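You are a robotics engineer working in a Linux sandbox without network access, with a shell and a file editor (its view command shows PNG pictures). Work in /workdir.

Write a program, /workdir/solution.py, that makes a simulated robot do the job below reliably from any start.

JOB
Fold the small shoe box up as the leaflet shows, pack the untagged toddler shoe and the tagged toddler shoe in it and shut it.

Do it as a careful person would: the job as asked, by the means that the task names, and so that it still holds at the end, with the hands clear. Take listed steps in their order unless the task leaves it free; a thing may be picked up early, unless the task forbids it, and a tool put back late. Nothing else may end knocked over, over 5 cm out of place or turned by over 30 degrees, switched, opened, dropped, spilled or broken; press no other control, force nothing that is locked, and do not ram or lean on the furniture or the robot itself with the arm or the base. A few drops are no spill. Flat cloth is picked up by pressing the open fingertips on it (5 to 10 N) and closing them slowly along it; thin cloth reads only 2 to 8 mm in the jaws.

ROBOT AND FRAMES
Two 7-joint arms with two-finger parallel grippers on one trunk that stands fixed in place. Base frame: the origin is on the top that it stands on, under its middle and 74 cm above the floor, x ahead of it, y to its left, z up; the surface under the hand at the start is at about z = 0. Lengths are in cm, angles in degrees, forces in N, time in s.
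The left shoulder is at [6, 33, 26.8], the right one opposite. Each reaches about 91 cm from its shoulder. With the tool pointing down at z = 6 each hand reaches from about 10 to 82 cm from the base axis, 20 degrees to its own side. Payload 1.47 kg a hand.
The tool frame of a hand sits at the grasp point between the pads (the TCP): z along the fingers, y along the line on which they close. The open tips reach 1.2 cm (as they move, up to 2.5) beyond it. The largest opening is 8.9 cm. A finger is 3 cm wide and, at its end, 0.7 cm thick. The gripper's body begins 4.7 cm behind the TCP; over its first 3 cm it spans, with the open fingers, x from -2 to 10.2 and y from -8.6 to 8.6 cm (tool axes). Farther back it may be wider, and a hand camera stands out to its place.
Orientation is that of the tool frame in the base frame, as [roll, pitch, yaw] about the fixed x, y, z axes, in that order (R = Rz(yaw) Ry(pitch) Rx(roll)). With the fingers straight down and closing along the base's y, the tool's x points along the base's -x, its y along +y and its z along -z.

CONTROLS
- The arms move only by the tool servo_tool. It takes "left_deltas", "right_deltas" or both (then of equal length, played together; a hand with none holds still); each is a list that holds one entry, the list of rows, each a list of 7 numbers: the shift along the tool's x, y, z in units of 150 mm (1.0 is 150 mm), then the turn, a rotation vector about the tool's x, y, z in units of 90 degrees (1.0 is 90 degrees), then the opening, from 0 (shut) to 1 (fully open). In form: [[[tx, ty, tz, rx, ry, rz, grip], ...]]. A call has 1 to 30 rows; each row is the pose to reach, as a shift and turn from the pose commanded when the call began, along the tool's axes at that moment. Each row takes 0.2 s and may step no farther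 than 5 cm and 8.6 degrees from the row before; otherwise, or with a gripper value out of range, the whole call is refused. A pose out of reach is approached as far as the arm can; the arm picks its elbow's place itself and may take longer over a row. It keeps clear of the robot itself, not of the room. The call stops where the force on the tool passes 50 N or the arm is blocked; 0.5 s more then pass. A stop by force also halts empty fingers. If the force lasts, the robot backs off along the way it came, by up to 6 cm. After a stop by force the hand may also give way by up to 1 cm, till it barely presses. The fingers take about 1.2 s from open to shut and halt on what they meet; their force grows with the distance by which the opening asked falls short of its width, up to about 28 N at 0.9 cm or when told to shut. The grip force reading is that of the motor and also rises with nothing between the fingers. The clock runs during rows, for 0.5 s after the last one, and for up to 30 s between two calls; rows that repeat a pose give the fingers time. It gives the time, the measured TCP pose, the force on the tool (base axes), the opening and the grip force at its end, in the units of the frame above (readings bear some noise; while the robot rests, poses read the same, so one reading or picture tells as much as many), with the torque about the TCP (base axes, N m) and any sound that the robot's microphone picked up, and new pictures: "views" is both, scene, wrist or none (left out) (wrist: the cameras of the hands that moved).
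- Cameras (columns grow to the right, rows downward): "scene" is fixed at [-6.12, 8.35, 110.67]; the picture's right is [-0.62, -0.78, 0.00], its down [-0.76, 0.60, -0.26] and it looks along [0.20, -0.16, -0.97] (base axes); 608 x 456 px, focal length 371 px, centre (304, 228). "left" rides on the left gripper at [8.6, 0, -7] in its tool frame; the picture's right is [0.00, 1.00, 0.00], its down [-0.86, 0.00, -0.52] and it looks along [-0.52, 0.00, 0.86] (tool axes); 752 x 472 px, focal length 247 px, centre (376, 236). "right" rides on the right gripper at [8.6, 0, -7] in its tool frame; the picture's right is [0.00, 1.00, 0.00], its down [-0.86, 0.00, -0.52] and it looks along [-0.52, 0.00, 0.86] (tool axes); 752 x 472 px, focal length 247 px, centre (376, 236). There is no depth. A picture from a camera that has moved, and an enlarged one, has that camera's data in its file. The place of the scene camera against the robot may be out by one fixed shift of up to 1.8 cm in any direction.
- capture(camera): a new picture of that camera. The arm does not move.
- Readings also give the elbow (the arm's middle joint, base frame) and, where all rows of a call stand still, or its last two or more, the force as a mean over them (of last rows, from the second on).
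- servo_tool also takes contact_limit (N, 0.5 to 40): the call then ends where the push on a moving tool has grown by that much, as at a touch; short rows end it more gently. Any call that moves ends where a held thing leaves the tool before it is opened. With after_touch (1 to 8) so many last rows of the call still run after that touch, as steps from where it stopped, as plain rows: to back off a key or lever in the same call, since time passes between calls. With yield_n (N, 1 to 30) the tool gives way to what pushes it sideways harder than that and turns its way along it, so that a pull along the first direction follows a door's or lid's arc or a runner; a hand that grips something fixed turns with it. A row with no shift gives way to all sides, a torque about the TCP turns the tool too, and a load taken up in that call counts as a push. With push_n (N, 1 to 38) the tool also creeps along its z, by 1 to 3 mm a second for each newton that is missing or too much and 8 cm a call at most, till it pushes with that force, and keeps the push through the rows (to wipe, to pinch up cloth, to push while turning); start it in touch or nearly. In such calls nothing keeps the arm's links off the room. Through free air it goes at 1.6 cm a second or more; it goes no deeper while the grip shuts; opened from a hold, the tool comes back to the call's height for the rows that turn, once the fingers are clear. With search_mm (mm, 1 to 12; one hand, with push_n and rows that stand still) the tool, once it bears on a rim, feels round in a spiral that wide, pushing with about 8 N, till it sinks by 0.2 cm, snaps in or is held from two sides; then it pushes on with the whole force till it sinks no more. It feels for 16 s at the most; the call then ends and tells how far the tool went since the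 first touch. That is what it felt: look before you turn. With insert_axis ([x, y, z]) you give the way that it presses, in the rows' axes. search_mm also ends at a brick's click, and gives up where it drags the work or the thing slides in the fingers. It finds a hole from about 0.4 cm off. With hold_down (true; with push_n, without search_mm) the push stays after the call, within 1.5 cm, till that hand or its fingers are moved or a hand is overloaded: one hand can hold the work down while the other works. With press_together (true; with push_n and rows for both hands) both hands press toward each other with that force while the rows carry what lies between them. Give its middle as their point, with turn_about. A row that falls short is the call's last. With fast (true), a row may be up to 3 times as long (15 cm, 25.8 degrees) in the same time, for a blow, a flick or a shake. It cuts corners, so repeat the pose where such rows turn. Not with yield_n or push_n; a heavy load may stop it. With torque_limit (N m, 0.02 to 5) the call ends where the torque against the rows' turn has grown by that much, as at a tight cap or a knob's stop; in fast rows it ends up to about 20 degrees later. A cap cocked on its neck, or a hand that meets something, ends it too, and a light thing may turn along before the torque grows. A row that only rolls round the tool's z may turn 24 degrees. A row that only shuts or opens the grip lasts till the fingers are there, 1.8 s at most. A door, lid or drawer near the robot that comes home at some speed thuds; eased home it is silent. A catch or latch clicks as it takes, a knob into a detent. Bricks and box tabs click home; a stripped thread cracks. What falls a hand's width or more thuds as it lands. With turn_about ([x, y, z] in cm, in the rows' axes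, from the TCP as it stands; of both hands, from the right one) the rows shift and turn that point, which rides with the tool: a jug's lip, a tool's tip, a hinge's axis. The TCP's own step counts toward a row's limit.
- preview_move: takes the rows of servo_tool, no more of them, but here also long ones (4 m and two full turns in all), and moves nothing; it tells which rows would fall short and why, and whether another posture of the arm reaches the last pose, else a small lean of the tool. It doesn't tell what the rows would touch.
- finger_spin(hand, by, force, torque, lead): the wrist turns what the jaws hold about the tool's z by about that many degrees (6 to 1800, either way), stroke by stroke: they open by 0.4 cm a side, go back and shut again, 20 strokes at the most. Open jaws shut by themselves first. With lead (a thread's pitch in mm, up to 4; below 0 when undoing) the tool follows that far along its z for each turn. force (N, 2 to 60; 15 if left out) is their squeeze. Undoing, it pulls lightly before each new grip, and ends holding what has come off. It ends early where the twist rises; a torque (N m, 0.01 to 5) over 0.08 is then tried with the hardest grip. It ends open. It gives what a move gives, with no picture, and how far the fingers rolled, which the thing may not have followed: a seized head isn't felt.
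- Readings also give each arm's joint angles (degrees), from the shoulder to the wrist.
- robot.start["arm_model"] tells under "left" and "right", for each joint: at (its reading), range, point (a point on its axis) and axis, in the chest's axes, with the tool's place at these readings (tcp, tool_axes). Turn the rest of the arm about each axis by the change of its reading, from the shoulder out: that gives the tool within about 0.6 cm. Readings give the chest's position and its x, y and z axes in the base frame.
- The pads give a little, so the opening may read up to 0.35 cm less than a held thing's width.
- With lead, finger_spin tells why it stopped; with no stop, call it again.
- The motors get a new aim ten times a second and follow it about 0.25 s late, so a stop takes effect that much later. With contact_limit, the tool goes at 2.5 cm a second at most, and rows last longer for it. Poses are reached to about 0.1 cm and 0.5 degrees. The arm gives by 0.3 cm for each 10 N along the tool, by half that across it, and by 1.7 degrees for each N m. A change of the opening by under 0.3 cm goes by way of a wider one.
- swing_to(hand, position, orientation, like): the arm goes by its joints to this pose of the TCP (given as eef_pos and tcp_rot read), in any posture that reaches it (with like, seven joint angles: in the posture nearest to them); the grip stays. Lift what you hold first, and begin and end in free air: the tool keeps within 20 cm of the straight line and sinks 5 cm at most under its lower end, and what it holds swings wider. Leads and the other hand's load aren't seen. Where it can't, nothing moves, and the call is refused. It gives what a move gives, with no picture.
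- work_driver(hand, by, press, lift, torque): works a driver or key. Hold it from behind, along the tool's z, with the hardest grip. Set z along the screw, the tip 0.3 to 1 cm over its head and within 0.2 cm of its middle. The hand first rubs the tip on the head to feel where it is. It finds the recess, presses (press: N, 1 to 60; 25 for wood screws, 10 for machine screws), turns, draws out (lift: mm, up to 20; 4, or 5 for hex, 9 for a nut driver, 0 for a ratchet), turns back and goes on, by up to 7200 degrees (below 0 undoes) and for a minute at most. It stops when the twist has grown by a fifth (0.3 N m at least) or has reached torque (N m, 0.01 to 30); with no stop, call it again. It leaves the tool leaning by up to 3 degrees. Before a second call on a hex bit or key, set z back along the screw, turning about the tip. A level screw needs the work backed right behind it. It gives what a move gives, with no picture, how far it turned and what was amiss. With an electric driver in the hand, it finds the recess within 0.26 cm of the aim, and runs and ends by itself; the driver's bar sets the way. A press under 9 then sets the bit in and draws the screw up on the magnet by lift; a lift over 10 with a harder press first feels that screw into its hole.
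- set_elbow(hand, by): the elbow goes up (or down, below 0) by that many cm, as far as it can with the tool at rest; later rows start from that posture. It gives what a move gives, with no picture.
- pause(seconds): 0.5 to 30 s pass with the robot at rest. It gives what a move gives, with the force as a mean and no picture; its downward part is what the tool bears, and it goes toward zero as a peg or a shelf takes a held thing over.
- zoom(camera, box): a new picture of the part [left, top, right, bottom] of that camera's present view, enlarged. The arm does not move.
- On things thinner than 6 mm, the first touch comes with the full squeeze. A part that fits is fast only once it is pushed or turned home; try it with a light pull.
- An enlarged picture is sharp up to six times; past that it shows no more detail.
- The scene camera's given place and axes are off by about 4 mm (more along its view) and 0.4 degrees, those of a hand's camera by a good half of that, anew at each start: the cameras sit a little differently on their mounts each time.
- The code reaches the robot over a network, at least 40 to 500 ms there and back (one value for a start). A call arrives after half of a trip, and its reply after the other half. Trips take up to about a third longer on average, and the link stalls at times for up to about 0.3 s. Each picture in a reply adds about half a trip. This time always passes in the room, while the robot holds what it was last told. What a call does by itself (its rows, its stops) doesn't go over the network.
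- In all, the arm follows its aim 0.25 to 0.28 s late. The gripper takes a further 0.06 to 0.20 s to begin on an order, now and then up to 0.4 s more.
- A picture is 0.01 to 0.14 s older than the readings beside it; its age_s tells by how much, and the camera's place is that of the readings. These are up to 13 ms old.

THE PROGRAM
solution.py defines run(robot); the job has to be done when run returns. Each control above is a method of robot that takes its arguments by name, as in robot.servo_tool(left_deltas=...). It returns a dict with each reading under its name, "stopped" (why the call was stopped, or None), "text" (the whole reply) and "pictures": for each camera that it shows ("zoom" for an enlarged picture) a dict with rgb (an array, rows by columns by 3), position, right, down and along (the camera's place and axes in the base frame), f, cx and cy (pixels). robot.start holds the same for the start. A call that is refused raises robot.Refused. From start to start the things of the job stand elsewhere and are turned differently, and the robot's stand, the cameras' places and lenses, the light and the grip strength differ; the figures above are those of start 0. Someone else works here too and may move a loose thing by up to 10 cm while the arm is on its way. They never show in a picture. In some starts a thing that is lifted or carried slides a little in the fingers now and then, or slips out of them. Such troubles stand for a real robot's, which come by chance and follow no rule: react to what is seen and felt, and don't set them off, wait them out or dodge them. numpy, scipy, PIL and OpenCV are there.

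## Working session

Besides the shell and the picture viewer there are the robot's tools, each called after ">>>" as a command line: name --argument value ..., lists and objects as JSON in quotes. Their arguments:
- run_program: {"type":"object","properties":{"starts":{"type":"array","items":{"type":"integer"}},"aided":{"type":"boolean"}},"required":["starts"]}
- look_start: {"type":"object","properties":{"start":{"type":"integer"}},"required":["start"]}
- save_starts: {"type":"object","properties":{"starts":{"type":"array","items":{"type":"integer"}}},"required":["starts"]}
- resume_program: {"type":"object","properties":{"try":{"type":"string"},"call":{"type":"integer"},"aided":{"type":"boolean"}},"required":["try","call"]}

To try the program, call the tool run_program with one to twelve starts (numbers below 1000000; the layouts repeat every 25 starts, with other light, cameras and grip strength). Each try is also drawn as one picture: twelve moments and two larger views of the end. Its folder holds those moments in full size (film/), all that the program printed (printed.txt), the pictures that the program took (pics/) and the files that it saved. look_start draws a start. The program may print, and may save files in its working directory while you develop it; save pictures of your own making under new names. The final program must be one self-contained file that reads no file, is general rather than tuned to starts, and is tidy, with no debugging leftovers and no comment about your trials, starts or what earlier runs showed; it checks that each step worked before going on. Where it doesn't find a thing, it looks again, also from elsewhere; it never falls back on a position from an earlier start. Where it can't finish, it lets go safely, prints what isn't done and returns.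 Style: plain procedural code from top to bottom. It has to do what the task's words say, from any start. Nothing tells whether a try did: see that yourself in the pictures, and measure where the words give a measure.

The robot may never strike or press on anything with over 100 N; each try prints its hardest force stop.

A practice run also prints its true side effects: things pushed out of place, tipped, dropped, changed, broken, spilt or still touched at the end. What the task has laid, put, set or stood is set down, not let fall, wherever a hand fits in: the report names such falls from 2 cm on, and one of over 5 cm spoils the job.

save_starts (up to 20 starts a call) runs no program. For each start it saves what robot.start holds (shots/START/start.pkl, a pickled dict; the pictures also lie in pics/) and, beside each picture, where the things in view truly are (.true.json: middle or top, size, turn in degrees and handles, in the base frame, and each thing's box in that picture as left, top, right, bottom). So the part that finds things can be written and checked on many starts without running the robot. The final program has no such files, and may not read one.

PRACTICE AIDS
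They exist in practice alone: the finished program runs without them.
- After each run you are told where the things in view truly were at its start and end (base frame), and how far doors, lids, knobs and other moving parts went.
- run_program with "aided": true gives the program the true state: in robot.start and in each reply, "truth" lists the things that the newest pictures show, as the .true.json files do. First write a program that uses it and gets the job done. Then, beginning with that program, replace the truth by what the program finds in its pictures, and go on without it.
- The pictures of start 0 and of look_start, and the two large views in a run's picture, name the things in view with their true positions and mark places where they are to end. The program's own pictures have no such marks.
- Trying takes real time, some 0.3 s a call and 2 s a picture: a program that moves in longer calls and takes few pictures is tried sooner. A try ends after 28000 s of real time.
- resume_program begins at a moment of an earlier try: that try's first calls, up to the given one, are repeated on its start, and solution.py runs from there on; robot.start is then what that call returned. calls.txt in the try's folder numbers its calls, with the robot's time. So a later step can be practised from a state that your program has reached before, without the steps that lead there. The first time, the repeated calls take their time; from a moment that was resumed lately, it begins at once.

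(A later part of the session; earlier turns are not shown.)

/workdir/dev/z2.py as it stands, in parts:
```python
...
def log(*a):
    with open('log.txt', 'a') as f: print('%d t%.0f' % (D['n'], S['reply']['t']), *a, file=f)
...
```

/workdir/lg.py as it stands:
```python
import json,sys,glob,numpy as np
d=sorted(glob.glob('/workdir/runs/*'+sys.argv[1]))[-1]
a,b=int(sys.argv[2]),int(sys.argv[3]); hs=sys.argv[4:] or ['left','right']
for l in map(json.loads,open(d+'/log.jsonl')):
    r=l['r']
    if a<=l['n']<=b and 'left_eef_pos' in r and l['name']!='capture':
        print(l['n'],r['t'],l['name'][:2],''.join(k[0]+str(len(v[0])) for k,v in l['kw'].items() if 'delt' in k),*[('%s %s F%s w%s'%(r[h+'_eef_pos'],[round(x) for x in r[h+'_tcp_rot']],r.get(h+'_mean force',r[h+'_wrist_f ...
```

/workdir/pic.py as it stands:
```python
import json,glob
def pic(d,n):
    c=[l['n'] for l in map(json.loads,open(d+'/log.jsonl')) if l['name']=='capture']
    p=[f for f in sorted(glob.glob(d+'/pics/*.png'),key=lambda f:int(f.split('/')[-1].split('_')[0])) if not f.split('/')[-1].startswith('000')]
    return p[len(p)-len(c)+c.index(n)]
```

```bash
cd /workdir && cat lb.py; cat mont.py; grep -A9 "== folding the crease ('outer', 1)" runs/060_start3/log.txt | cut -c1-150 | tail -22; grep -B1 -A8 "== folding the crease ('outer', -1)" runs/060_start3/log.txt | cut -c1-150 | tail -9
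```

```text
# like lg.py, but fingertip and force in the box frame (place given by the last look)
import json,sys,glob,re,numpy as np
from scipy.spatial.transform import Rotation as Rot
np.set_printoptions(precision=1,suppress=True)
d=sorted(glob.glob('/workdir/runs/*'+sys.argv[1]))[-1]
a,b=int(sys.argv[2]),int(sys.argv[3]); hs=sys.argv[4:] or ['left','right']
for l in open(d+'/log.txt'):
    w=l.split()
    if int(w[0])<=a and w[2]=='look': P=np.array(w[3].split(','),float)
B=Rot.from_euler('z',P[2],degrees=True).as_matrix()
def f(v,n=1): return ','.join('%.*f'%(n,x) for x in v)
for l in map(json.loads,open(d+'/log.jsonl')):
    r=l['r']
    if a<=l['n']<=b and 'left_eef_pos' in r and l['name']!='capture':
        o=[]
        for h in hs:
            R=Rot.from_euler('xyz',r[h+'_tcp_rot'],degrees=True).as_matrix(); w=r[h+'_width']
            p=(r[h+'_eef_pos']+R[:,2]*(-3.2+np.sqrt(5.7**2-(w/2-.85)**2))-P*(1,1,0))@B
            o.append('%s(%s) F(%s) w%.1f'%(h[0],f(p),f(np.array(r.get(h+'_mean force',r[h+'_wrist_force']))@B,0),w))
        print(l['n'],l['name'][:2],''.join(k[0]+str(len(v[0])) for k,v in l['kw'].items() if 'delt' in k),*o,(r['stopped'] or '')[:40],r.get('heard') or '')
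import sys,glob,cv2,numpy as np
from pic import pic
# mont.py [run] name[:x0,y0,x1,y1] ... -> m.png
a=sys.argv[1:]; d=sorted(glob.glob('/workdir/runs/*'))[-1]

T=[]
for s in a:
    if s[0]=='@': d=sorted(glob.glob('/workdir/runs/*%s'%s[1:]))[-1]; continue
    n,*c=s.split(':'); f=n if '/' in n else pic(d,int(n[1:])) if n[0]=='n' else glob.glob(d+'/**/%s*.png'%n,recursive=True)[0]; im=cv2.imread(f)
    if c: x0,y0,x1,y1=map(int,c[0].split(',')); im=im[y0:y1,x0:x1]
    k=min(500/im.shape[1],380/im.shape[0]) if sum(x[0]!='@' for x in a)>1 else 1000/im.shape[1]; im=cv2.resize(im,None,fx=k,fy=k,interpolation=cv2.INTER_AREA if k<1 else cv2.INTER_CUBIC)
    cv2.putText(im,n[-14:],(4,14),0,.45,(255,255,0)); T.append(im)
W=max(t.shape[1] for t in T); H=max(t.shape[0] for t in T); n=min(len(T),2 if len(T)<=4 else 3)
M=np.zeros((H*((len(T)+n-1)//n),W*n,3),np.uint8)
for i,t in enumerate(T): M[i//n*H:i//n*H+t.shape[0],i%n*W:i%n*W+t.shape[1]]=t
cv2.imwrite('/workdir/m.png',M)
456 t780 == folding the crease ('outer', 1)
459 t784 arranged m1.8 [('l', 0), ('r', 0)] cpu0
465 t792   hover r -0.1,-0.1,-0.0 err(-0.1,0.1,-0.0) r126 w4 d0.08
474 t804   hover l -0.0,0.1,0.0 err(0.1,0.1,0.1) r118 w2 d0.07
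487 t825 look 23.7,21.3,3.9 err(0.0,0.1,-0.1) r331 w14 d0.05 o+=40/39 i+=43/41
487 t825 == folding the crease ('outer', 1)
487 t825 drag l 0.0,-5.7,5.7 -> 42.6,31.1,65.4
494 t838   hover l 0.1,-0.1,0.3 err(0.1,-0.1,-0.4) r131 w4 d0.07
502 t852 look 42.8,31.3,65.3 err(0.1,0.2,-0.0) r165 w3 d0.07
502 t852 drag l -4.0,-5.7,5.7 -> 38.3,29.9,120.9
508 t860   hover l -0.0,-0.1,-0.1 err(0.1,0.1,-0.1) r112 w6 d0.09
516 t874 look 38.4,29.9,120.6 err(0.0,0.1,-0.1) r217 w8 d0.07
519 t879 arranged m1.5 [('l', 0), ('r', 0)] cpu4
525 t886   hover l -0.0,0.0,-0.0 err(0.0,0.1,-0.1) r150 w3 d0.07
534 t898   hover r -0.1,-0.2,-0.1 err(0.0,-0.1,-0.3) r118 w6 d0.07
650 t1099 == folding the crease ('outer', -1)
656 t1111 arranged m0.5 [('r', 0), ('l', 0)] cpu1
662 t1118   hover l 0.1,0.1,0.1 err(0.1,0.1,-0.3) r88 w6 d0.08
673 t1132   hover r 0.0,-0.1,-0.3 err(-0.1,0.0,-0.4) r50 w2 d0.16
682 t1155   stop servo_tool ['right'] stopped in row 4 (right hand): the held thing left the tool; the commanded pose is now the measured one
682 t1155   heard click, click
684 t1157   stop servo_tool ['right'] stopped in row 3 (right hand): the held thing left the tool; the commanded pose is now the measured one
685 t1158   stop servo_tool ['right'] stopped in row 4 (right hand): the held thing left the tool; the commanded pose is now the measured one
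686 t1160   stop servo_tool ['right'] stopped in row 2 (right hand): the held thing left the tool; the commanded pose is now the measured one
```

```bash
cd /workdir && python3 lb.py 060_start11 618 647 | cut -c1-150; echo; python3 lb.py 060_start3 534 562 | cut -c1-150; grep -A12 "^534 " runs/060_start3/log.txt | grep -v "held thing" | cut -c1-160
```

```text
618 sw  l(4.1,-5.7,3.3) F(0,0,0) w0.2 r(-11.3,15.5,46.3) F(-0,-1,-0) w0.0  
619 sw  l(4.1,-5.7,3.3) F(0,-1,1) w0.2 r(-10.0,14.4,9.1) F(1,-0,-1) w0.0  
620 se r2 l(4.1,-5.7,3.3) F(1,0,0) w0.2 r(-10.0,14.3,9.0) F(-0,-1,-0) w0.0  
622 se r7 l(4.1,-5.7,3.3) F(-1,-0,1) w0.2 r(-10.1,14.3,2.2) F(-0,0,0) w0.0  
623 se r11 l(4.1,-5.8,3.3) F(1,-2,-1) w0.2 r(-7.8,13.0,2.2) F(-0,3,2) w0.0  
624 se r29 l(4.1,-5.8,3.3) F(0,-2,0) w0.2 r(-7.6,5.1,6.7) F(1,3,9) w0.0  
625 se r5 l(4.1,-5.8,3.3) F(0,-3,0) w0.2 r(-7.5,4.4,6.7) F(1,3,10) w0.0  
626 se r3 l(4.1,-5.8,3.3) F(-0,-2,0) w0.2 r(-7.5,4.3,6.7) F(1,2,11) w0.0  
627 se r3 l(4.0,-5.8,3.3) F(0,-2,-0) w0.2 r(-7.5,4.3,6.7) F(1,2,12) w0.0  
628 se r3 l(4.0,-5.8,3.3) F(0,-2,-0) w0.2 r(-7.4,4.3,6.7) F(1,2,14) w0.0  
629 se r5 l(4.0,-5.8,3.3) F(0,-2,0) w0.2 r(-7.4,3.6,6.6) F(1,2,13) w0.0  
630 se r5 l(4.0,-5.8,3.3) F(-0,-2,-0) w0.2 r(-7.5,2.9,6.6) F(2,2,13) w0.0  
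631 se r3 l(4.0,-5.8,3.3) F(-0,-2,-0) w0.2 r(-7.4,2.9,6.6) F(1,2,14) w0.0  
632 se r5 l(4.0,-5.8,3.3) F(-1,-2,-0) w0.2 r(-7.5,2.1,6.5) F(2,-0,13) w0.0  
633 se r3 l(4.0,-5.8,3.3) F(-0,-1,0) w0.2 r(-7.6,2.0,6.4) F(2,-0,13) w0.0  
634 se l3 l(4.0,-5.8,3.3) F(-0,-0,-0) w3.1 r(-7.6,2.0,6.4) F(1,-0,13) w0.0  
635 se l3 l(4.0,-5.8,10.3) F(-1,-0,-1) w3.1 r(-7.6,2.0,6.4) F(1,-0,12) w0.0  
636 se l1 l(4.0,-5.8,11.5) F(0,-0,-0) w8.8 r(-7.6,2.0,6.4) F(1,-1,13) w0.0  
637 sw  l(1.9,-11.6,15.7) F(-0,-0,0) w8.8 r(-7.6,2.0,6.4) F(1,-1,14) w0.0  
638 sw  l(11.6,-5.3,16.8) F(0,0,1) w8.8 r(-7.6,2.0,6.4) F(2,-1,13) w0.0  
639 sw  l(23.3,2.1,13.7) F(0,0,0) w8.8 r(-7.6,2.0,6.4) F(0,-1,12) w0.0  
640 se l2 l(23.2,2.1,13.8) F(-0,0,-1) w8.8 r(-7.6,2.0,6.4) F(1,-1,13) w0.0  
642 se l6 l(23.4,3.1,5.8) F(-0,-0,0) w8.8 r(-7.7,2.0,6.4) F(1,-1,12) w0.0  
643 se l23 l(11.9,2.6,6.4) F(-1,1,-1) w8.8 r(-7.7,1.9,6.4) F(1,-2,13) w0.0  
644 se l16 l(7.0,2.4,6.5) F(0,0,1) w3.8 r(-7.6,1.9,6.4) F(1,-2,12) w0.0  
645 se l11 l(6.2,2.1,5.9) F(1,1,6) w3.6 r(-7.7,1.7,6.4) F(1,-1,2) w0.0 stopped in row 8 (left hand): the force  
646 se l7 l(6.7,0.9,8.6) F(-0,-1,1) w3.0 r(-7.6,1.9,6.5) F(-0,0,2) w0.0 stopped in row 4 (left hand): the held t 
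647 se l5 l(7.6,-1.6,13.7) F(-0,-0,0) w3.0 r(-7.6,1.9,6.5) F(-1,-0,1) w0.0  

535 se r7 l(4.2,-5.6,3.4) F(0,1,0) w0.2 r(-9.9,14.7,2.1) F(0,0,-0) w0.0  
536 se r11 l(4.2,-5.7,3.4) F(1,-2,0) w0.2 r(-7.6,13.3,2.1) F(0,2,2) w0.0  
537 se r29 l(4.2,-5.8,3.4) F(1,-4,0) w0.2 r(-7.7,5.2,6.5) F(-2,2,9) w0.0  
538 se r5 l(4.2,-5.7,3.4) F(1,-3,-0) w0.2 r(-7.6,4.5,6.4) F(-1,0,7) w0.0  
539 se r4 l(4.1,-5.7,3.4) F(0,-3,-0) w0.2 r(-7.6,4.4,6.3) F(-1,1,10) w0.0  
540 se r3 l(4.1,-5.6,3.3) F(-0,-1,0) w0.2 r(-7.6,4.7,5.3) F(-0,0,3) w0.0  
541 se r4 l(4.1,-5.6,3.4) F(0,-0,-0) w0.2 r(-7.6,4.7,4.8) F(0,-0,-0) w0.0  
542 se r5 l(4.1,-5.6,3.4) F(-0,-0,0) w0.2 r(-7.6,4.8,4.2) F(0,-0,-0) w0.0  
543 se r5 l(4.1,-5.6,3.4) F(0,0,-0) w0.2 r(-7.6,4.0,4.3) F(0,-0,0) w0.0  
544 se r5 l(4.1,-5.6,3.4) F(-0,-0,-0) w0.2 r(-7.6,4.0,3.7) F(-0,0,-0) w0.0  
545 se r5 l(4.1,-5.6,3.4) F(-0,-0,0) w0.2 r(-7.6,4.0,3.2) F(0,-0,-0) w0.0  
546 se r5 l(4.1,-5.6,3.4) F(-0,-0,0) w0.2 r(-7.5,4.0,2.7) F(0,-0,0) w0.0  
547 se r5 l(4.1,-5.6,3.4) F(-0,0,0) w0.2 r(-7.7,3.9,2.2) F(-0,-0,0) w0.0  
548 se r5 l(4.1,-5.6,3.4) F(0,0,0) w0.2 r(-7.7,3.3,2.2) F(0,0,0) w0.0  
549 se r5 l(4.1,-5.6,3.4) F(0,0,0) w0.2 r(-7.7,3.4,1.6) F(-0,-0,0) w0.0  
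550 se r5 l(4.1,-5.6,3.4) F(-0,0,-0) w0.2 r(-7.6,3.4,1.1) F(0,-0,0) w0.0  
551 se r5 l(4.1,-5.6,3.4) F(-0,-0,0) w0.2 r(-7.6,3.4,0.6) F(-0,-0,0) w0.0  
552 se r5 l(4.2,-5.6,3.3) F(0,-1,0) w0.2 r(-7.6,3.3,0.2) F(-1,1,3) w0.0  
553 se r5 l(4.2,-5.6,3.4) F(1,-2,0) w0.2 r(-7.6,2.7,0.2) F(0,3,4) w0.0  
554 se r4 l(4.2,-5.6,3.4) F(1,-2,-0) w0.2 r(-7.6,2.6,0.2) F(-2,4,9) w0.0  
555 se r3 l(4.2,-5.6,3.4) F(1,-2,0) w0.2 r(-7.5,2.6,0.2) F(-3,6,11) w0.0  
556 se r3 l(4.2,-5.6,3.4) F(2,-2,0) w0.2 r(-7.5,2.5,0.2) F(-4,6,14) w0.0  
557 se l3 l(4.2,-5.6,3.3) F(0,-0,-0) w3.1 r(-7.5,2.4,0.2) F(-3,6,14) w0.0  
558 se l3 l(4.2,-5.5,10.3) F(0,0,0) w3.1 r(-7.5,2.4,0.2) F(-2,4,14) w0.0  
559 se l1 l(4.2,-5.6,11.5) F(0,-0,0) w8.8 r(-7.4,2.4,0.2) F(-2,4,13) w0.0  
560 sw  l(14.6,-10.6,17.3) F(0,-0,0) w8.8 r(-7.4,2.4,0.2) F(-2,4,13) w0.0  
561 sw  l(11.4,-17.5,24.2) F(0,0,0) w8.8 r(-7.4,2.4,0.2) F(-2,4,13) w0.0  
562 sw  l(23.2,2.0,13.8) F(0,0,-0) w8.8 r(-7.4,2.4,0.2) F(-2,3,13) w0.0  
534 t898   hover r -0.1,-0.2,-0.1 err(0.0,-0.1,-0.3) r118 w6 d0.07
564 t948   hover l 0.1,0.5,1.0 err(-0.2,-0.3,-0.4) r27 w29 d0.24
572 t970   heard click, click
579 t977 look 38.3,29.9,121.2 err(-0.1,0.0,-0.1) r258 w12 d0.05 back=33/32 o+=89/90 t+=85/87 i+=90/92 be-=73/72
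579 t977 == folding the crease ('inner', -1)
579 t977 drag l -4.0,-5.7,5.7 -> 36.8,32.3,47.0
586 t991   hover l 0.2,0.0,0.0 err(0.1,0.1,-0.1) r93 w6 d0.09
594 t1004 look 36.8,32.2,46.8 err(0.1,0.0,-0.3) r136 w18 d0.07 front=90/90 o+=99/90
595 t1007 arranged m2.6 [('r', 0), ('l', 0)] cpu4
601 t1013   hover l -0.0,-0.0,0.1 err(0.1,0.0,-0.3) r92 w3 d0.08
608 t1022   hover r -0.2,-0.0,-0.2 err(-0.1,0.0,0.0) r50 w2 d0.23
623 t1056 look 37.0,32.3,46.3 err(-0.1,-0.0,-0.3) r208 w8 d0.06 tuck=70/60 o+=88/90 t-=0/8 i-=90/82
623 t1056 == folding the crease ('outer', -1)
```

```bash
cd /workdir && python3 mont.py @060_start11 n621 n641 n648 n649 && python3 - <<'E'
import json,glob
for s,a,b in (('11',620,646),):
    for l in map(json.loads,open('/workdir/runs/060_start%s/log.jsonl'%s)):
        if a<=l['n']<=b and l['r'].get('truth'):
            print(l['n'],[(o['name'][15:],round(o['now'])) for o in l['r']['truth'] if 'now' in o], [o['centre'] for o in l['r']['truth'] if o['name']=='small shoe box'])
E
```

```text
Traceback (most recent call last):
  File "/workdir/mont.py", line 9, in <module>
    n,*c=s.split(':'); f=n if '/' in n else pic(d,int(n[1:])) if n[0]=='n' else glob.glob(d+'/**/%s*.png'%n,recursive=True)[0]; im=cv2.imread(f)
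                                            ~~~^^^^^^^^^^^^^^
  File "/workdir/pic.py", line 5, in pic
    return p[len(p)-len(c)+c.index(n)]
                           ~~~~~~~^^^
ValueError: 648 is not in list
```

View /workdir/m.png

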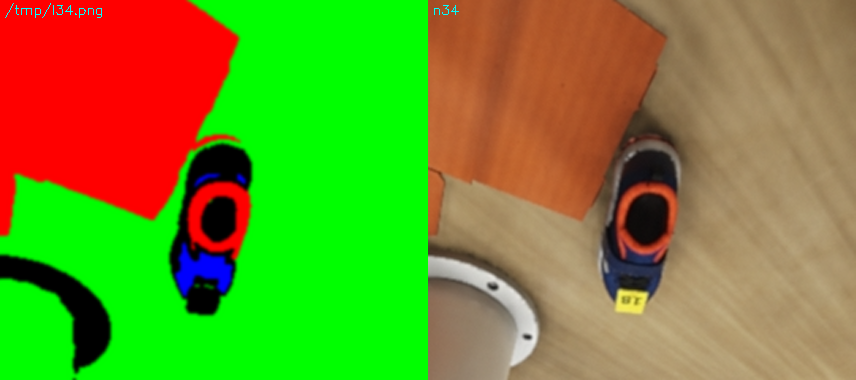

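```bash
cd /workdir && python3 mont.py @060_start11 n621 n641 n649 @060_start3 n564 && python3 - <<'E'
import json,glob
for s,a,b in (('11',620,646),):
    for l in map(json.loads,open('/workdir/runs/060_start%s/log.jsonl'%s)):
        if a<=l['n']<=b and l['r'].get('truth'):
            print(l['n'],[(o['name'][15:],round(o['now'])) for o in l['r']['truth'] if 'now' in o], [o['centre'] for o in l['r']['truth'] if o['name']=='small shoe box'])
E
```

```text
620 [('front wall', 90), ('right front ear', 89), ('right outer wall', 37), ('left lid wing', 94), ('left back ear', 92), ('right wall top', -1), ('right inner wall', 46), ('left front ear', 90), ('right back ear', 93), ('lid', 0), ('back wall', 0), ('tuck flap', 73), ('left outer wall', 0)] [[40.0, 36.5, 0.1]]
621 [('front wall', 90), ('right front ear', 89), ('right outer wall', 37), ('left lid wing', 94), ('left back ear', 92), ('right wall top', -1), ('right inner wall', 46), ('left front ear', 90), ('right back ear', 93), ('lid', 0), ('back wall', 0), ('tuck flap', 73), ('left outer wall', 0)] [[40.0, 36.5, 0.1]]
622 [('front wall', 90), ('left lid wing', 94), ('right front ear', 89), ('left back ear', 92), ('right outer wall', 37), ('right wall top', -1), ('right inner wall', 46), ('lid', 0), ('left front ear', 90), ('back wall', 0), ('tuck flap', 73), ('left outer wall', 0), ('right back ear', 93)] [[40.0, 36.5, 0.1]]
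623 [('front wall', 90), ('left back ear', 94), ('left lid wing', 99), ('right front ear', 89), ('right outer wall', 37), ('lid', 0), ('back wall', 0), ('right wall top', -1), ('right inner wall', 46), ('left front ear', 90), ('tuck flap', 73), ('left outer wall', 0), ('right back ear', 93)] [[40.1, 36.6, 0.1]]
624 [('front wall', 90), ('left lid wing', 117), ('right front ear', 89), ('left back ear', 96), ('right outer wall', 37), ('lid', -1), ('back wall', 64), ('left front ear', 90), ('right wall top', -1), ('left outer wall', 0), ('right back ear', 93), ('right inner wall', 46), ('left wall top', 1)] [[40.1, 36.5, 0.1]]
625 [('front wall', 90), ('left lid wing', 118), ('right front ear', 89), ('left back ear', 98), ('right outer wall', 37), ('lid', -2), ('left front ear', 90), ('back wall', 67), ('left outer wall', 0), ('right back ear', 93), ('right wall top', -1), ('right inner wall', 46), ('left wall top', 1)] [[40.1, 36.5, 0.1]]
626 [('front wall', 90), ('left lid wing', 118), ('right front ear', 89), ('left back ear', 99), ('right outer wall', 37), ('lid', -3), ('left front ear', 90), ('back wall', 68), ('left outer wall', 0), ('right back ear', 93), ('right wall top', -1), ('right inner wall', 46), ('left wall top', 1)] [[40.1, 36.5, 0.1]]
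627 [('front wall', 90), ('left lid wing', 118), ('right front ear', 89), ('left back ear', 99), ('right outer wall', 37), ('left front ear', 90), ('lid', -3), ('back wall', 68), ('left outer wall', 0), ('right back ear', 93), ('right wall top', -1), ('right inner wall', 46), ('left wall top', 1)] [[40.1, 36.5, 0.1]]
628 [('front wall', 90), ('left lid wing', 118), ('right front ear', 89), ('left back ear', 99), ('right outer wall', 37), ('left front ear', 90), ('lid', -3), ('back wall', 68), ('left outer wall', 0), ('right back ear', 93), ('right wall top', -1), ('right inner wall', 46), ('left wall top', 1)] [[40.1, 36.5, 0.1]]
629 [('front wall', 90), ('right front ear', 89), ('left back ear', 101), ('left lid wing', 120), ('left front ear', 90), ('right outer wall', 37), ('lid', -7), ('back wall', 73), ('left outer wall', 0), ('right back ear', 93), ('right wall top', -1), ('right inner wall', 46), ('left wall top', 1)] [[40.1, 36.5, 0.1]]
630 [('front wall', 90), ('right front ear', 89), ('left back ear', 98), ('left lid wing', 119), ('left front ear', 90), ('right outer wall', 37), ('lid', -7), ('back wall', 76), ('left outer wall', 0), ('right back ear', 93), ('right wall top', -1), ('right inner wall', 46), ('left wall top', 1)] [[40.1, 36.5, 0.1]]
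631 [('front wall', 90), ('right front ear', 89), ('left back ear', 99), ('left lid wing', 120), ('left front ear', 90), ('right outer wall', 37), ('lid', -7), ('back wall', 76), ('left outer wall', 0), ('right back ear', 93), ('right wall top', -1), ('right inner wall', 46), ('left wall top', 1)] [[40.1, 36.5, 0.1]]
632 [('front wall', 90), ('right front ear', 89), ('left back ear', 97), ('left lid wing', 119), ('left front ear', 90), ('right outer wall', 37), ('left outer wall', 0), ('lid', -5), ('back wall', 78), ('right back ear', 93), ('right wall top', -1), ('left wall top', 1), ('right inner wall', 46)] [[40.1, 36.5, 0.1]]
633 [('front wall', 90), ('right front ear', 89), ('left back ear', 96), ('left lid wing', 118), ('left front ear', 90), ('right outer wall', 37), ('left outer wall', 0), ('back wall', 78), ('lid', -5), ('right back ear', 93), ('right wall top', -1), ('left wall top', 1), ('right inner wall', 46)] [[40.1, 36.5, 0.1]]
634 [('front wall', 86), ('right front ear', 89), ('left back ear', 96), ('left lid wing', 118), ('left front ear', 90), ('right outer wall', 37), ('left outer wall', 0), ('back wall', 78), ('lid', -5), ('right back ear', 93), ('right wall top', -1), ('left wall top', 1), ('right inner wall', 46)] [[40.1, 36.5, 0.1]]
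635 [('left back ear', 96), ('left lid wing', 118), ('left front ear', 90), ('left outer wall', 0), ('front wall', 86), ('back wall', 78), ('lid', -5), ('right front ear', 89), ('left wall top', 1), ('right lid wing', 89), ('right inner wall', 46), ('left inner wall', 0), ('tuck flap', 73)] [[40.0, 36.5, 0.1]]
636 [('left back ear', 96), ('left lid wing', 118), ('left front ear', 90), ('left outer wall', 0), ('front wall', 86), ('back wall', 78), ('lid', -5), ('right front ear', 89), ('left wall top', 1), ('right lid wing', 89), ('right inner wall', 46), ('left inner wall', 0), ('tuck flap', 73)] [[40.0, 36.5, 0.1]]
637 [('left back ear', 95), ('left lid wing', 118), ('left front ear', 90), ('left outer wall', 0), ('back wall', 79), ('lid', -5), ('left wall top', 1), ('front wall', 86), ('left inner wall', 0), ('tuck flap', 73), ('right lid wing', 89), ('right back ear', 93), ('right front ear', 89)] [[39.9, 36.5, 0.1]]
638 [('left back ear', 95), ('left lid wing', 118), ('left front ear', 90), ('left outer wall', 0), ('back wall', 79), ('lid', -5), ('left wall top', 1), ('right inner wall', 46), ('front wall', 86), ('left inner wall', 0), ('tuck flap', 73), ('right lid wing', 89), ('right wall top', -1)] [[39.9, 36.5, 0.1]]
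639 [('left back ear', 95), ('left lid wing', 118), ('left front ear', 90), ('left outer wall', 0), ('back wall', 79), ('lid', -5), ('left wall top', 1), ('right inner wall', 46), ('front wall', 86), ('left inner wall', 0), ('tuck flap', 73), ('right wall top', -1), ('right lid wing', 89)] [[39.8, 36.5, 0.1]]
640 [('left back ear', 95), ('left lid wing', 118), ('left front ear', 90), ('left outer wall', 0), ('back wall', 79), ('lid', -5), ('left wall top', 1), ('right inner wall', 46), ('front wall', 86), ('left inner wall', 0), ('tuck flap', 73), ('right wall top', -1), ('right lid wing', 89)] [[39.8, 36.4, 0.1]]
641 [('left back ear', 95), ('left lid wing', 118), ('left front ear', 90), ('left outer wall', 0), ('back wall', 79), ('lid', -5), ('left wall top', 1), ('right inner wall', 46), ('front wall', 86), ('left inner wall', 0), ('tuck flap', 73), ('right lid wing', 89), ('right back ear', 93)] [[39.8, 36.4, 0.1]]
642 [('left back ear', 95), ('left lid wing', 118), ('left front ear', 90), ('left outer wall', 0), ('right inner wall', 46), ('back wall', 79), ('lid', -6), ('left wall top', 1), ('front wall', 86), ('left inner wall', 0), ('tuck flap', 73), ('right outer wall', 37), ('right lid wing', 89)] [[39.8, 36.4, 0.1]]
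643 [('left back ear', 94), ('right outer wall', 76), ('left lid wing', 118), ('right inner wall', 82), ('right back ear', 93), ('right front ear', 89), ('left front ear', 90), ('left outer wall', 0), ('right lid wing', 124), ('back wall', 79), ('lid', -6), ('left wall top', 1), ('front wall', 86)] [[39.7, 36.4, 0.1]]
644 [('right inner wall', 97), ('right outer wall', 85), ('left back ear', 94), ('right back ear', 93), ('left lid wing', 118), ('right front ear', 89), ('right lid wing', 96), ('left front ear', 90), ('left outer wall', 0), ('back wall', 80), ('lid', -6), ('left wall top', 1), ('front wall', 86)] [[39.7, 36.4, 0.1]]
645 [('right inner wall', 111), ('right outer wall', 92), ('left back ear', 93), ('right back ear', 108), ('left lid wing', 118), ('right front ear', 114), ('right lid wing', 96), ('left front ear', 90), ('left outer wall', 0), ('back wall', 81), ('lid', -7), ('front wall', 86), ('left wall top', 1)] [[39.8, 36.3, 0.1]]
646 [('right inner wall', 92), ('left back ear', 95), ('left lid wing', 100), ('right lid wing', 89), ('left front ear', 90), ('right outer wall', 68), ('right back ear', 94), ('right front ear', 90), ('left outer wall', 0), ('back wall', 74), ('lid', -1), ('left wall top', 1), ('front wall', 86)] [[40.3, 36.3, 0.1]]
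```

View /workdir/m.png

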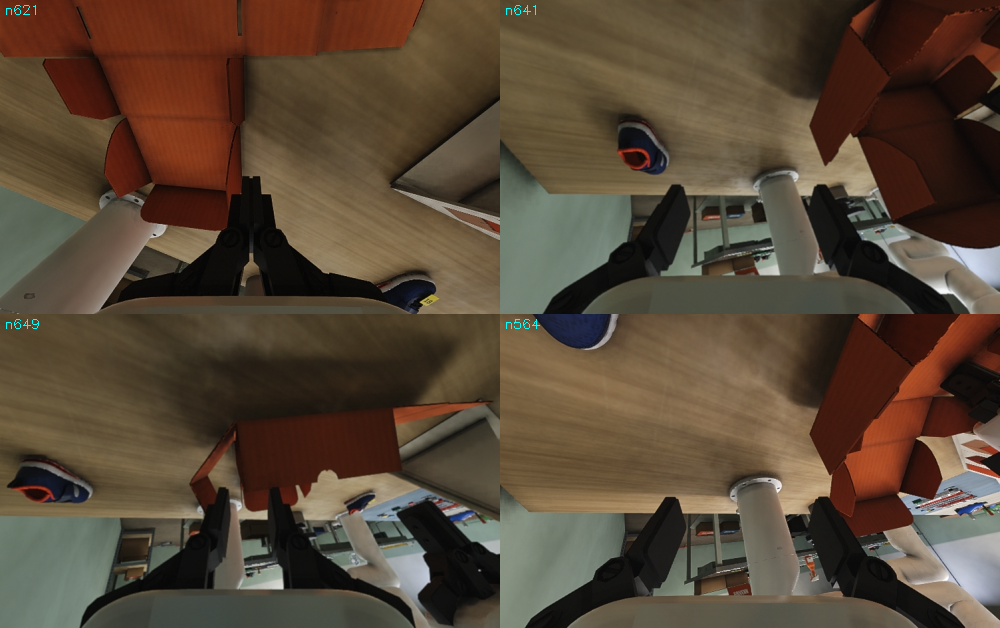

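```bash
cd /workdir && cat > an2.py <<'E'
import json,glob,sys,numpy as np
from scipy.spatial.transform import Rotation as Rot
for d in sorted(sum([glob.glob('/workdir/runs/%s_*'%r) for r in sys.argv[1:]],[])):
    looks=[(int(w[0]),np.array(w[3].split(','),float)) for w in map(str.split,open(d+'/log.txt')) if w[2]=='look']
    out=[];T={};on=False
    for l in map(json.loads,open(d+'/log.jsonl')):
        r=l['r']
        for o in r.get('truth') or []:
            if 'now' in o: T[o['name'][15:]]=o['now']
        if T.get('back wall',0)>30 and l['name']=='servo_tool' and not on:
            h=[k for k in l['kw'] if 'deltas' in k][0][:-7]; on=l['n']
            P=[p for n,p in looks if n<=on][-1]; B=Rot.from_euler('z',P[2],degrees=True).as_matrix()
            z=Rot.from_euler('xyz',r[h+'_tcp_rot'],degrees=True).as_matrix()[:,2]@B; out.append('%s n%d out%.0f fr%.0f'%(h[0],on,*np.degrees(np.arcsin(z[:2]))))
        if on and l['name']=='servo_tool' and h+'_deltas' in l['kw'] and l['n']<on+25 and len(out)<7 and len(l['kw'][h+'_deltas'][0])>4:
            F=np.array(r.get(h+'_mean force',r[h+'_wrist_force']))@B
            out.append('%.0f/%.0f/e%.0f/F%.0f'%(T['back wall'],T['lid'],T['left back ear'],F[2]))
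    print(d[-11:],*out)
E
python3 an2.py 057 060
```

```text
/057_start1 r n469 out0 fr15 48/-11/e97/F6 73/-5/e98/F11 76/-3/e94/F7 35/-0/e92/F-0
057_start10 l n393 out8 fr0 48/-4/e94/F6 73/-9/e87/F16 84/-16/e87/F9
057_start12 r n462 out8 fr-0 44/-5/e98/F7 65/-4/e98/F15 71/-6/e100/F14 78/-5/e93/F0
/057_start7 l n446 out0 fr15 47/-11/e96/F6 73/-7/e91/F22 84/-14/e90/F16
/057_start8 r n410 out8 fr-0 50/-3/e98/F9 78/-11/e94/F11 87/-16/e91/F9
/057_start9 r n447 out0 fr15 48/-13/e98/F6 80/-13/e100/F14 88/-16/e94/F5
/060_start0
060_start10 r n459 out0 fr15 72/-4/e100/F14 77/-7/e99/F12 84/-11/e99/F9 89/-15/e99/F8 92/-13/e100/F10
060_start11 r n624 out8 fr-0 64/-1/e96/F9 67/-2/e98/F10 73/-7/e101/F13 76/-7/e98/F13 78/-5/e97/F13 36/-1/e92/F-0
/060_start2 r n696 out8 fr-1 78/-10/e96/F8 84/-14/e96/F6 92/-21/e96/F13 92/-19/e96/F14 92/-16/e96/F12
/060_start3 r n537 out9 fr-0 76/-9/e89/F9 83/-14/e89/F7 32/-14/e72/F-0 32/-14/e72/F0 32/-14/e72/F-0 32/-14/e72/F-0
/060_start4 r n628 out9 fr-1 78/-10/e95/F9 84/-14/e96/F8 91/-20/e96/F14 92/-19/e95/F14 92/-16/e95/F13
/060_start5 r n751 out8 fr-0 79/-12/e92/F9 84/-14/e92/F8 92/-20/e91/F14 92/-19/e91/F15 92/-16/e92/F14
/060_start6 r n669 out8 fr-1 77/-10/e98/F10 83/-13/e96/F7 91/-19/e96/F14 92/-18/e98/F13 92/-16/e98/F12
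/060_start7 r n637 out9 fr0 72/-5/e104/F15 78/-9/e103/F13 84/-14/e100/F9 90/-18/e101/F10 92/-18/e100/F13
/060_start8 r n451 out0 fr15 73/-5/e96/F16 79/-9/e94/F11 84/-12/e96/F11 89/-15/e96/F9 92/-14/e96/F9
```

```bash
cd /workdir; grep -v "hover\|held thing\|arranged" runs/060_start2/log.txt | awk '$1>=530' | cut -c1-135 | sed 's/ the force on the tool passed its limit//; s/folding the crease//' | grep -v "AGAIN the.*held up" | head -64
```

```text
539 t1063 look 19.8,48.3,-141.5 err(-0.0,0.0,-0.2) r162 w13 d0.08
539 t1063 drag l -4.0,-5.7,5.7 -> 33.7,36.7,-109.9
547 t1079   stop servo_tool ['left_'] stopped in row 4 (left hand): at 50 N (the readings are fr
550 t1081 look 19.8,48.3,-141.4 err(-0.0,-0.0,-0.1) r147 w5 d0.08
550 t1081 drag l -4.0,-5.7,5.7 -> 32.7,37.9,-102.9
557 t1096 AGAIN the jaws missed the card make_fold>arrange>arrange>drag>drag>pinch
561 t1101 look 20.6,47.8,-141.5 err(0.0,-0.0,-0.0) r166 w3 d0.08
561 t1101 drag l -4.0,-5.7,5.7 -> 32.9,37.6,-103.8
568 t1116 AGAIN the jaws missed the card make_fold>arrange>arrange>drag>drag>pinch
572 t1120 look 21.1,47.2,-142.1 err(-0.0,-0.0,-0.2) r148 w3 d0.09
572 t1120 drag l -4.0,-5.7,5.7 -> 33.1,36.5,-108.7
584 t1142 look 33.3,36.9,-108.7 err(-0.0,-0.1,-0.0) r165 w1 d0.08
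610 t1199 look 33.5,37.2,-108.8 err(0.0,-0.2,-0.2) r243 w5 d0.06 t+=0/5 i+=91/86
610 t1199 ==  ('outer', 1)
635 t1245 look 33.5,37.3,-108.8 err(-0.1,-0.1,-0.2) r316 w9 d0.05 o+=39/39 i+=45/42
635 t1245 ==  ('outer', 1)
635 t1245 drag l -4.0,-5.7,5.7 -> 24.1,50.0,-146.7
650 t1281 look 24.2,49.9,-147.0 err(-0.0,-0.0,-0.1) r159 w4 d0.09
650 t1281 drag l -4.0,-5.7,5.7 -> 29.2,32.9,131.1
664 t1309 look 28.5,35.3,132.3 err(0.1,0.0,0.0) r149 w4 d0.11 tuck=70/73 i+=45/49 fe-=90/25
664 t1309 drag l -4.0,-5.7,5.7 -> 30.1,34.0,144.9
676 t1329 look 30.1,34.1,144.9 err(0.0,0.1,0.0) r192 w11 d0.07
722 t1424   heard click, click
732 t1437 look 29.2,33.2,138.8 err(-0.0,0.0,-0.1) r184 w5 d0.06 back=89/85 lid=-19/-8 tuck=70/60 fe+=95/90 be+=95/90 w+=98/98 o+=89/90 
732 t1437 ==  ('inner', -1)
732 t1437 drag l -4.0,-5.7,5.7 -> 28.9,34.9,87.7
749 t1471 look 28.9,34.9,87.6 err(0.1,-0.0,0.1) r117 w17 d0.07 front=89/90 lid=-11/-8 be+=99/90 o+=94/90
771 t1520   stop servo_tool ['right'] stopped in row 17 (right hand): at 68 N (the readings are 
776 t1527   view_of 26.9,33.3 32 r89 w78 d0.11
780 t1534 look 29.2,40.5,90.1 err(0.0,-0.1,-0.2) r209 w4 d0.10 back=84/85 lid=-6/-8 tuck=60/60 o+=88/90 i-=59/56
807 t1600   stop servo_tool ['right'] stopped in row 17 (right hand): at 62 N (the readings are 
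812 t1607   view_of 27.3,39.2 32 r90 w75 d0.11
816 t1615 look 29.6,46.2,93.1 err(0.0,-0.1,0.1) r204 w5 d0.10
816 t1615 drag l -4.0,-5.7,5.7 -> 28.3,36.2,80.9
827 t1637 look 28.4,36.1,80.8 err(0.1,0.0,-0.2) r99 w18 d0.12
853 t1700   stop servo_tool ['right'] stopped in row 16 (right hand): at 63 N (the readings are 
858 t1707   view_of 26.2,35.0 32 r87 w80 d0.13
862 t1715 look 29.0,41.4,83.9 err(-0.0,-0.1,0.1) r205 w3 d0.10 fe-=90/31 i-=63/61
862 t1715 ==  ('outer', -1)
878 t1744   stop servo_tool ['right'] stopped in row 3 (right hand): at 54 N (the readings are f
883 t1751 look 29.5,44.3,83.8 err(-0.1,-0.2,-0.4) r194 w4 d0.06 i-=46/47
883 t1751 drag l -4.0,-5.7,5.7 -> 29.5,37.0,73.6
898 t1779 look 29.6,37.0,73.5 err(0.1,0.0,-0.3) r88 w1 d0.11 i-=42/47
913 t1807 AGAIN the jaws missed the card make_fold>raise_flap>pinch
918 t1814 look 29.6,37.0,73.3 err(-0.1,-0.1,-0.2) r205 w4 d0.06 i-=46/47
934 t1840 AGAIN the jaws missed the card make_fold>raise_flap>pinch
939 t1846 look 29.8,37.0,72.5 err(-0.1,-0.1,-0.2) r208 w6 d0.06 fe-=85/28
955 t1874 AGAIN the jaws missed the card make_fold>raise_flap>pinch
960 t1881 look 30.0,37.1,72.0 err(-0.0,-0.1,-0.2) r208 w6 d0.06 fe+=100/90
976 t1907 AGAIN the jaws missed the card make_fold>raise_flap>pinch
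981 t1913 look 30.1,37.1,71.7 err(-0.0,-0.1,-0.3) r201 w6 d0.06
997 t1940 AGAIN the jaws missed the card make_fold>raise_flap>pinch
1000 t1947 END
```

```bash
cd /workdir && cat > an3.py <<'E'
import json,glob,sys,re,numpy as np
# calls that fell short or were stopped (not the 'held thing' ones)
for d in sorted(sum([glob.glob('/workdir/runs/%s*'%r) for r in sys.argv[1:]],[])):
    for l in map(json.loads,open(d+'/log.jsonl')):
        r=l['r']; t=r.get('text',''); st=r.get('stopped') or ''
        if 'as far as' in t or (st and 'held thing' not in st):
            h=l['kw'].get('hand') or [k for k in l['kw'] if 'deltas' in k][0][:-7]
            m=re.search(r'[^.;\n]*as far as[^.\n]*',t)
            print(d[-7:],l['n'],l['name'][:2],h[0],np.round(r[h+'_eef_pos']).astype(int),np.round(r[h+'_joint angles']).astype(int),re.sub(r'\((left|right) hand\)|stopped|the |\(the readings.*|; the comm.*','',st)[:60],m[0][:110] if m else '')
E
python3 an3.py 060 | cut -c1-230; python3 lb.py 060_start2 543 557 left | cut -c1-100
```

```text
_start0 30 se l [32 30 40] [ 12 -39  -3 122  -2  97   9]  in row 1 : arm was blocked (forearm on something outside) 
start10 26 se l [38 49  6] [-12   0 -14 151   0  30 125]  in row 4 : force on tool changed by as much as was asked 
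start10 40 se r [ 30 -31   6] [  60  -16  -43  161  -36   54 -112]  in row 4 : force on tool changed by as much as was asked 
start10 218 se l [40 24 36] [ 26 -26  -6 121  -7  84   0]  left hand out of reach, approached as far as the arm can: row 13 (row 13: the arm would meet the other arm; sh
start10 219 se r [36 16 11] [ 57  27   2 100  -1  53  43]  right hand out of reach, approached as far as the arm can: row 1 (row 1: the arm would meet the other arm; sho
start10 222 se r [36 16 11] [ 57  27   2 100  -1  53  43]  right hand out of reach, approached as far as the arm can: row 2 (row 2: the arm would meet the other arm; sho
start10 223 se r [36 16 11] [ 57  27   2 100  -1  53  43]  right hand out of reach, approached as far as the arm can: row 1 (row 1: the arm would meet the other arm; sho
start11 26 se l [17 64  5] [-55   3 -10 145 -16  47 -28]  in row 4 : force on tool changed by as much as was asked 
start11 645 se l [36 42  8] [-33   4   9 139  12  63  -3]  in row 8 : force on tool passed its limit at 62 N  
_start2 26 se l [16 62  5] [-94   9  38 142 -34  60 158]  in row 4 : force on tool changed by as much as was asked 
_start2 547 se l [19 57  6] [-61 -21   0 170  -4  28 -19]  in row 4 : force on tool passed its limit at 50 N  
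_start2 771 se r [31 22  6] [ 64  36   3  94  -2  51 -20]  in row 17 : force on tool passed its limit at 68 N  
_start2 807 se r [32 28  6] [ 67  49   0  72  -1  60 -22]  in row 17 : force on tool passed its limit at 62 N  
_start2 853 se r [29 23  6] [ 67  37   1  93  -1  51 -12]  in row 16 : force on tool passed its limit at 63 N  
_start2 878 se r [29 26  8] [70 43 -1 79 -1 61 77]  in row 3 : force on tool passed its limit at 54 N  
_start3 28 se l [33 61  6] [-67   4  21 146  -2  31 140]  in row 4 : force on tool changed by as much as was asked 
_start3 736 se l [38 29  6] [-52 -18  64 157  26  36  35]  in row 18 : force on tool changed by as much as was asked 
_start4 26 se l [31 59  6] [-19  -2 -23 152 -32  31  17]  in row 4 : force on tool changed by as much as was asked 
_start4 56 se r [ 25 -18   5] [ 56  -2  -1 155 -25  57 158]  in row 4 : force on tool changed by as much as was asked 
_start4 770 se r [34 22 11] [ 57  74   5  19   9 110  31]  right hand out of reach, approached as far as the arm can: row 4 (row 4: the arm is stretched; short by 1
_start4 792 se l [29 25  6] [ 10 -18   3 165  15  45 -60]  in row 21 : force on tool changed by as much as was asked 
_start6 39 se l [13 65  5] [-75   4  -3 142  -1  52  -2]  in row 4 : force on tool changed by as much as was asked 
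_start6 55 se r [ 21 -11   5] [ 72  -4   4 157 -37  52 149]  in row 4 : force on tool changed by as much as was asked 
_start6 1031 se l [46 18 15] [ 15  14  -1 112  12  77  24]  in row 6 : arm was blocked (hand on something outside) 
_start7 42 se r [ 23 -19   5] [  67   -4  -42  155   14   59 -163]  in row 4 : force on tool changed by as much as was asked 
_start7 852 se l [31  8  6] [ 36  -1   8 150   0  33  91]  in row 18 : force on tool changed by as much as was asked 
_start8 41 se l [34 38  5] [-52  -7  61 157 -35  46 142]  in row 4 : force on tool changed by as much as was asked 
_start8 57 se r [ 28 -47   6] [-40  -3   2 150  10  56 103]  in row 3 : force on tool changed by as much as was asked 
_start8 519 sw l [25  4 17] [ 53 -11   4 136   2  67  92]  : arm was blocked 
_start8 612 se r [31  6  8] [ 158  -26 -109  143   -2   16  100]  in row 9 : force on tool passed its limit at 58 N  
_start8 703 se r [38  5  6] [104  35 -58 119  44  49 159]  in row 18 : force on tool changed by as much as was asked 
543 sw  l(-4.0,-7.3,9.3) F(-0,0,0) w8.9  
544 se l2 l(-4.1,-7.3,9.4) F(0,0,0) w8.9  
546 se l5 l(-4.5,-7.5,4.2) F(-1,-3,16) w8.9  
547 se l9 l(-4.5,-7.6,4.0) F(-0,-0,0) w6.5 stopped in row 4 (left hand): the force  
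548 se l7 l(-4.2,-7.4,12.4) F(0,0,-0) w1.8  
551 se l1 l(-4.2,-7.4,13.7) F(0,0,0) w8.9  
552 sw  l(-4.0,-7.3,9.3) F(0,-0,0) w8.9  
553 se l2 l(-4.0,-7.3,9.3) F(-1,0,-0) w8.9  
555 se l4 l(-4.5,-7.6,4.1) F(1,-3,14) w8.9  
556 se l9 l(-3.9,-6.0,3.0) F(1,-1,0) w2.9  
557 se l4 l(-3.9,-5.7,3.3) F(0,0,-0) w2.9  
```

```bash
cd /workdir && f(){ awk -v a=$2 -v b=$3 '$1>=a && $1<=b' runs/060_start$1/log.txt | grep -v "held thing" | cut -c1-125 | sed 's/folding the crease//'; echo; }; f 10 205 235; python3 lg.py 060_start10 210 222 left j| cut -c1-140; f 8 505 530;  python3 lg.py 060_start8 512 520 left j| cut -c1-140; f 8 590 640 | head -14; f 6 1015 1060
```

```text
215 t385 look 27.6,4.8,15.9 err(0.0,0.2,-0.0) r320 w5 d0.05 be+=93/93
215 t385 ==  ('back ear', -1)
217 t390 REFUSED swing_to it found no way there; nothing moved
218 t393 AGAIN the left arm met something or lost its load make_fold>arrange>arrange>park>transfer
221 t394 look 27.6,4.8,15.9 err(-0.0,0.2,-0.0) r317 w12 d0.05
221 t394 REFUSED swing_to it found no way there; nothing moved
222 t395 AGAIN the right arm met something or lost its load make_fold>arrange>arrange>park>transfer
225 t396 look 27.6,4.8,15.9 err(-0.0,0.2,-0.1) r316 w11 d0.05 be+=89/93
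226 t399 arranged m0.6 [('r', 0), ('l', 0)] cpu0
229 t402   hover l -0.0,-0.2,0.1 err(-0.1,0.0,0.1) r192 w4 d0.06

210 380.0 se r1 [20.24 11.22 2.48] [-158 0 -74] F[-1.96 3.84 17.77] w0.02 [56, -10, 10, 170, -52, 26, 39] [5.17, 32.51, 56.59] 
211 382.6 se r10 [20.24 11.21 2.48] [-158 0 -74] F[-1.2 3.7 17.7] w0.02 [56, -10, 10, 170, -52, 26, 39] [5.17, 32.51, 56.59] 
212 383.6 se l2 [20.37 11.43 4.92] [-158 0 -74] F[0.2 0.0 0.1] w0.02 [60, -18, 8, 172, -41, 30, 29] [2.97, 36.42, 56.37] 
213 384.8 se l3 [20.23 11.51 11.96] [-158 0 -74] F[-0.1 0.4 -0.3] w0.02 [69, -36, 3, 169, -27, 49, 16] [0.97, 44.88, 53.42] 
216 387.9 sw  [17.62 51.82 13.86] [113 74 -143] F[0.4 0.2 -0.4] w0.02 [4, -3, 11, 173, -59, 89, -23] [9.61, 31.82, 56.3] 
217 389.5 sw  [41.92 51.05 25.48] [-158 1 -16] F[-0.5 0.8 -0.6] w0.02 [10, -25, -24, 138, -35, 60, -12] [-1.5, 36.32, 55.57] 
218 392.8 se l16 [39.85 24.0 35.81] [-176 -1 -22] F[0.8 -0.5 -0.3] w0.02 [26, -26, -6, 121, -7, 84, 0] [-1.15, 37.03, 55.25] 
219 393.6 se r8 [39.85 24.0 35.81] [-176 -1 -22] F[0.2 -0.2 0.6] w0.02 [26, -26, -6, 121, -7, 84, 0] [-1.15, 37.03, 55.25] 
222 395.4 se r16 [39.85 24.01 35.81] [-176 -1 -22] F[-0.5 -0.7 1.0] w0.02 [26, -26, -6, 121, -7, 84, 0] [-1.15, 37.03, 55.25] 
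510 t954   hover r 0.0,0.0,-0.1 err(0.1,-0.2,-0.5) r77 w1 d0.09
519 t971   stop swing_to left stopped (right hand): the arm was blocked; the commanded pose is now the measured one
519 t971 AGAIN the left arm met something or lost its load make_fold>fold_over>catch_edge>approach>approach>transfer
523 t976 look 36.2,8.0,27.2 err(-0.0,-0.2,-0.3) r127 w4 d0.08 lid=-1/-1 tuck=65/62 w+=95/94 o+=89/90
527 t988 arranged m2.3 [('r', 0), ('l', 0)] cpu1

512 958.8 se r8 [40.05 32.98 37.99] [180 0 0] F[-0.5 0.2 0.8] w3.07 [0, -26, 0, 117, 0, 89, 0] [-2.0, 33.0, 55.34] 
513 960.3 se r4 [40.05 32.98 37.99] [180 0 0] F[-0.1 0.11 0.03] w3.07 [0, -26, 0, 117, 0, 89, 0] [-2.0, 33.0, 55.34] 
514 961.8 se r4 [40.04 32.98 37.99] [180 0 0] F[-0.23 -0.33 -0.01] w3.07 [0, -26, 0, 117, 0, 89, 0] [-2.0, 33.0, 55.34] 
515 963.1 se r3 [40.04 32.98 37.99] [180 0 0] F[0.15 0.19 -0.32] w3.07 [0, -26, 0, 117, 0, 89, 0] [-2.0, 33.0, 55.34] 
516 964.5 se l1 [40.03 32.98 37.99] [180 0 0] F[0.07 0.21 -0.01] w0.0 [0, -26, 0, 117, 0, 89, 0] [-2.0, 33.0, 55.34] 
517 966.9 sw  [45.43 30.16 74.77] [166 -61 24] F[-0.2 -0.3 -0.4] w0.0 [-4, -30, 8, 87, -10, 63, 22] [-4.05, 31.62, 54.71] 
518 969.1 sw  [19.77 29.33 37.56] [-139 21 71] F[0.2 0.3 0.2] w0.0 [-12, -28, 12, 122, 7, 131, 62] [-3.09, 30.18, 55.19] 
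519 971.3 sw  [24.57 4.37 17.36] [-167 0 36] F[-0.5 0.1 -0.8] w0.0 [53, -11, 4, 136, 2, 67, 92] [5.43, 33.14, 56.48] stopped (right hand)
520 973.0 se r3 [24.6 4.36 17.39] [-168 0 36] F[0.2 0.12 0.15] w0.0 [53, -11, 4, 136, 2, 67, 92] [5.43, 33.14, 56.48] 
593 t1116 arranged m0.2 [('r', 30), ('l', 0)] cpu3
597 t1120   hover l -0.0,0.6,3.4 err(-0.0,-0.0,-0.2) r86 w3 d0.10
608 t1136   hover r -0.0,-0.5,-0.6 err(-0.1,-0.3,-0.7) r40 w3 d0.28
612 t1150   stop servo_tool ['right'] stopped in row 9 (right hand): the force on the tool passed its limit at 58 N (the read
612 t1150 AGAIN the right hand was held up: stopped in row 9 (right hand): the force on the tool passed its limit at 58 N (th
617 t1157   view_of 34.8,10.8 32 r146 w62 d0.14
623 t1167   view_of 34.8,10.8 35 r30 w155 d0.24
627 t1176 look 38.9,8.5,40.0 err(0.1,-0.4,-0.2) r210 w9 d0.09 back=79/87 lid=9/-2 tuck=59/61 w+=93/96 o-=65/68 t-=44/4 i-=60/
628 t1180 arranged m0.5 [('r', -30), ('l', 0)] cpu0
634 t1188   hover l -0.3,0.3,0.5 err(-0.2,-0.1,-0.3) r90 w0 d0.10

1019 t1758   hover r 0.1,0.2,0.5 err(-0.0,0.0,0.7) r62 w0 d0.20
1031 t1789   stop servo_tool ['left_'] stopped in row 6 (left hand): the arm was blocked (hand on something outside); the com
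1031 t1789 AGAIN the left hand was held up: stopped in row 6 (left hand): the arm was blocked (hand on something outside); th
1034 t1791 look 31.3,14.3,105.4 err(0.0,0.0,0.1) r132 w0 d0.11 front=84/89 lid=36/39 tuck=82/76 fe-=79/90
1034 t1791 drag l -3.5,-6.1,7.4 -> 20.9,8.9,142.3
1043 t1807   hover l 0.1,-0.0,0.5 err(0.1,0.0,0.3) r81 w3 d0.10
1046 t1812 AGAIN the jaws missed the card close>arrange>arrange>drag>drag>pinch
1049 t1814 look 29.4,14.2,97.0 err(0.2,-0.0,2.0) r133 w17 d0.12 lid=41/39 fe+=82/90 o+=95/90 o-=94/90 t-=39/87
1052 t1820 arranged m0.9 [('l', -30), ('r', 0)] cpu0
1057 t1827   hover r -0.3,0.1,-2.3 err(-0.0,0.1,0.2) r72 w0 d0.18
```

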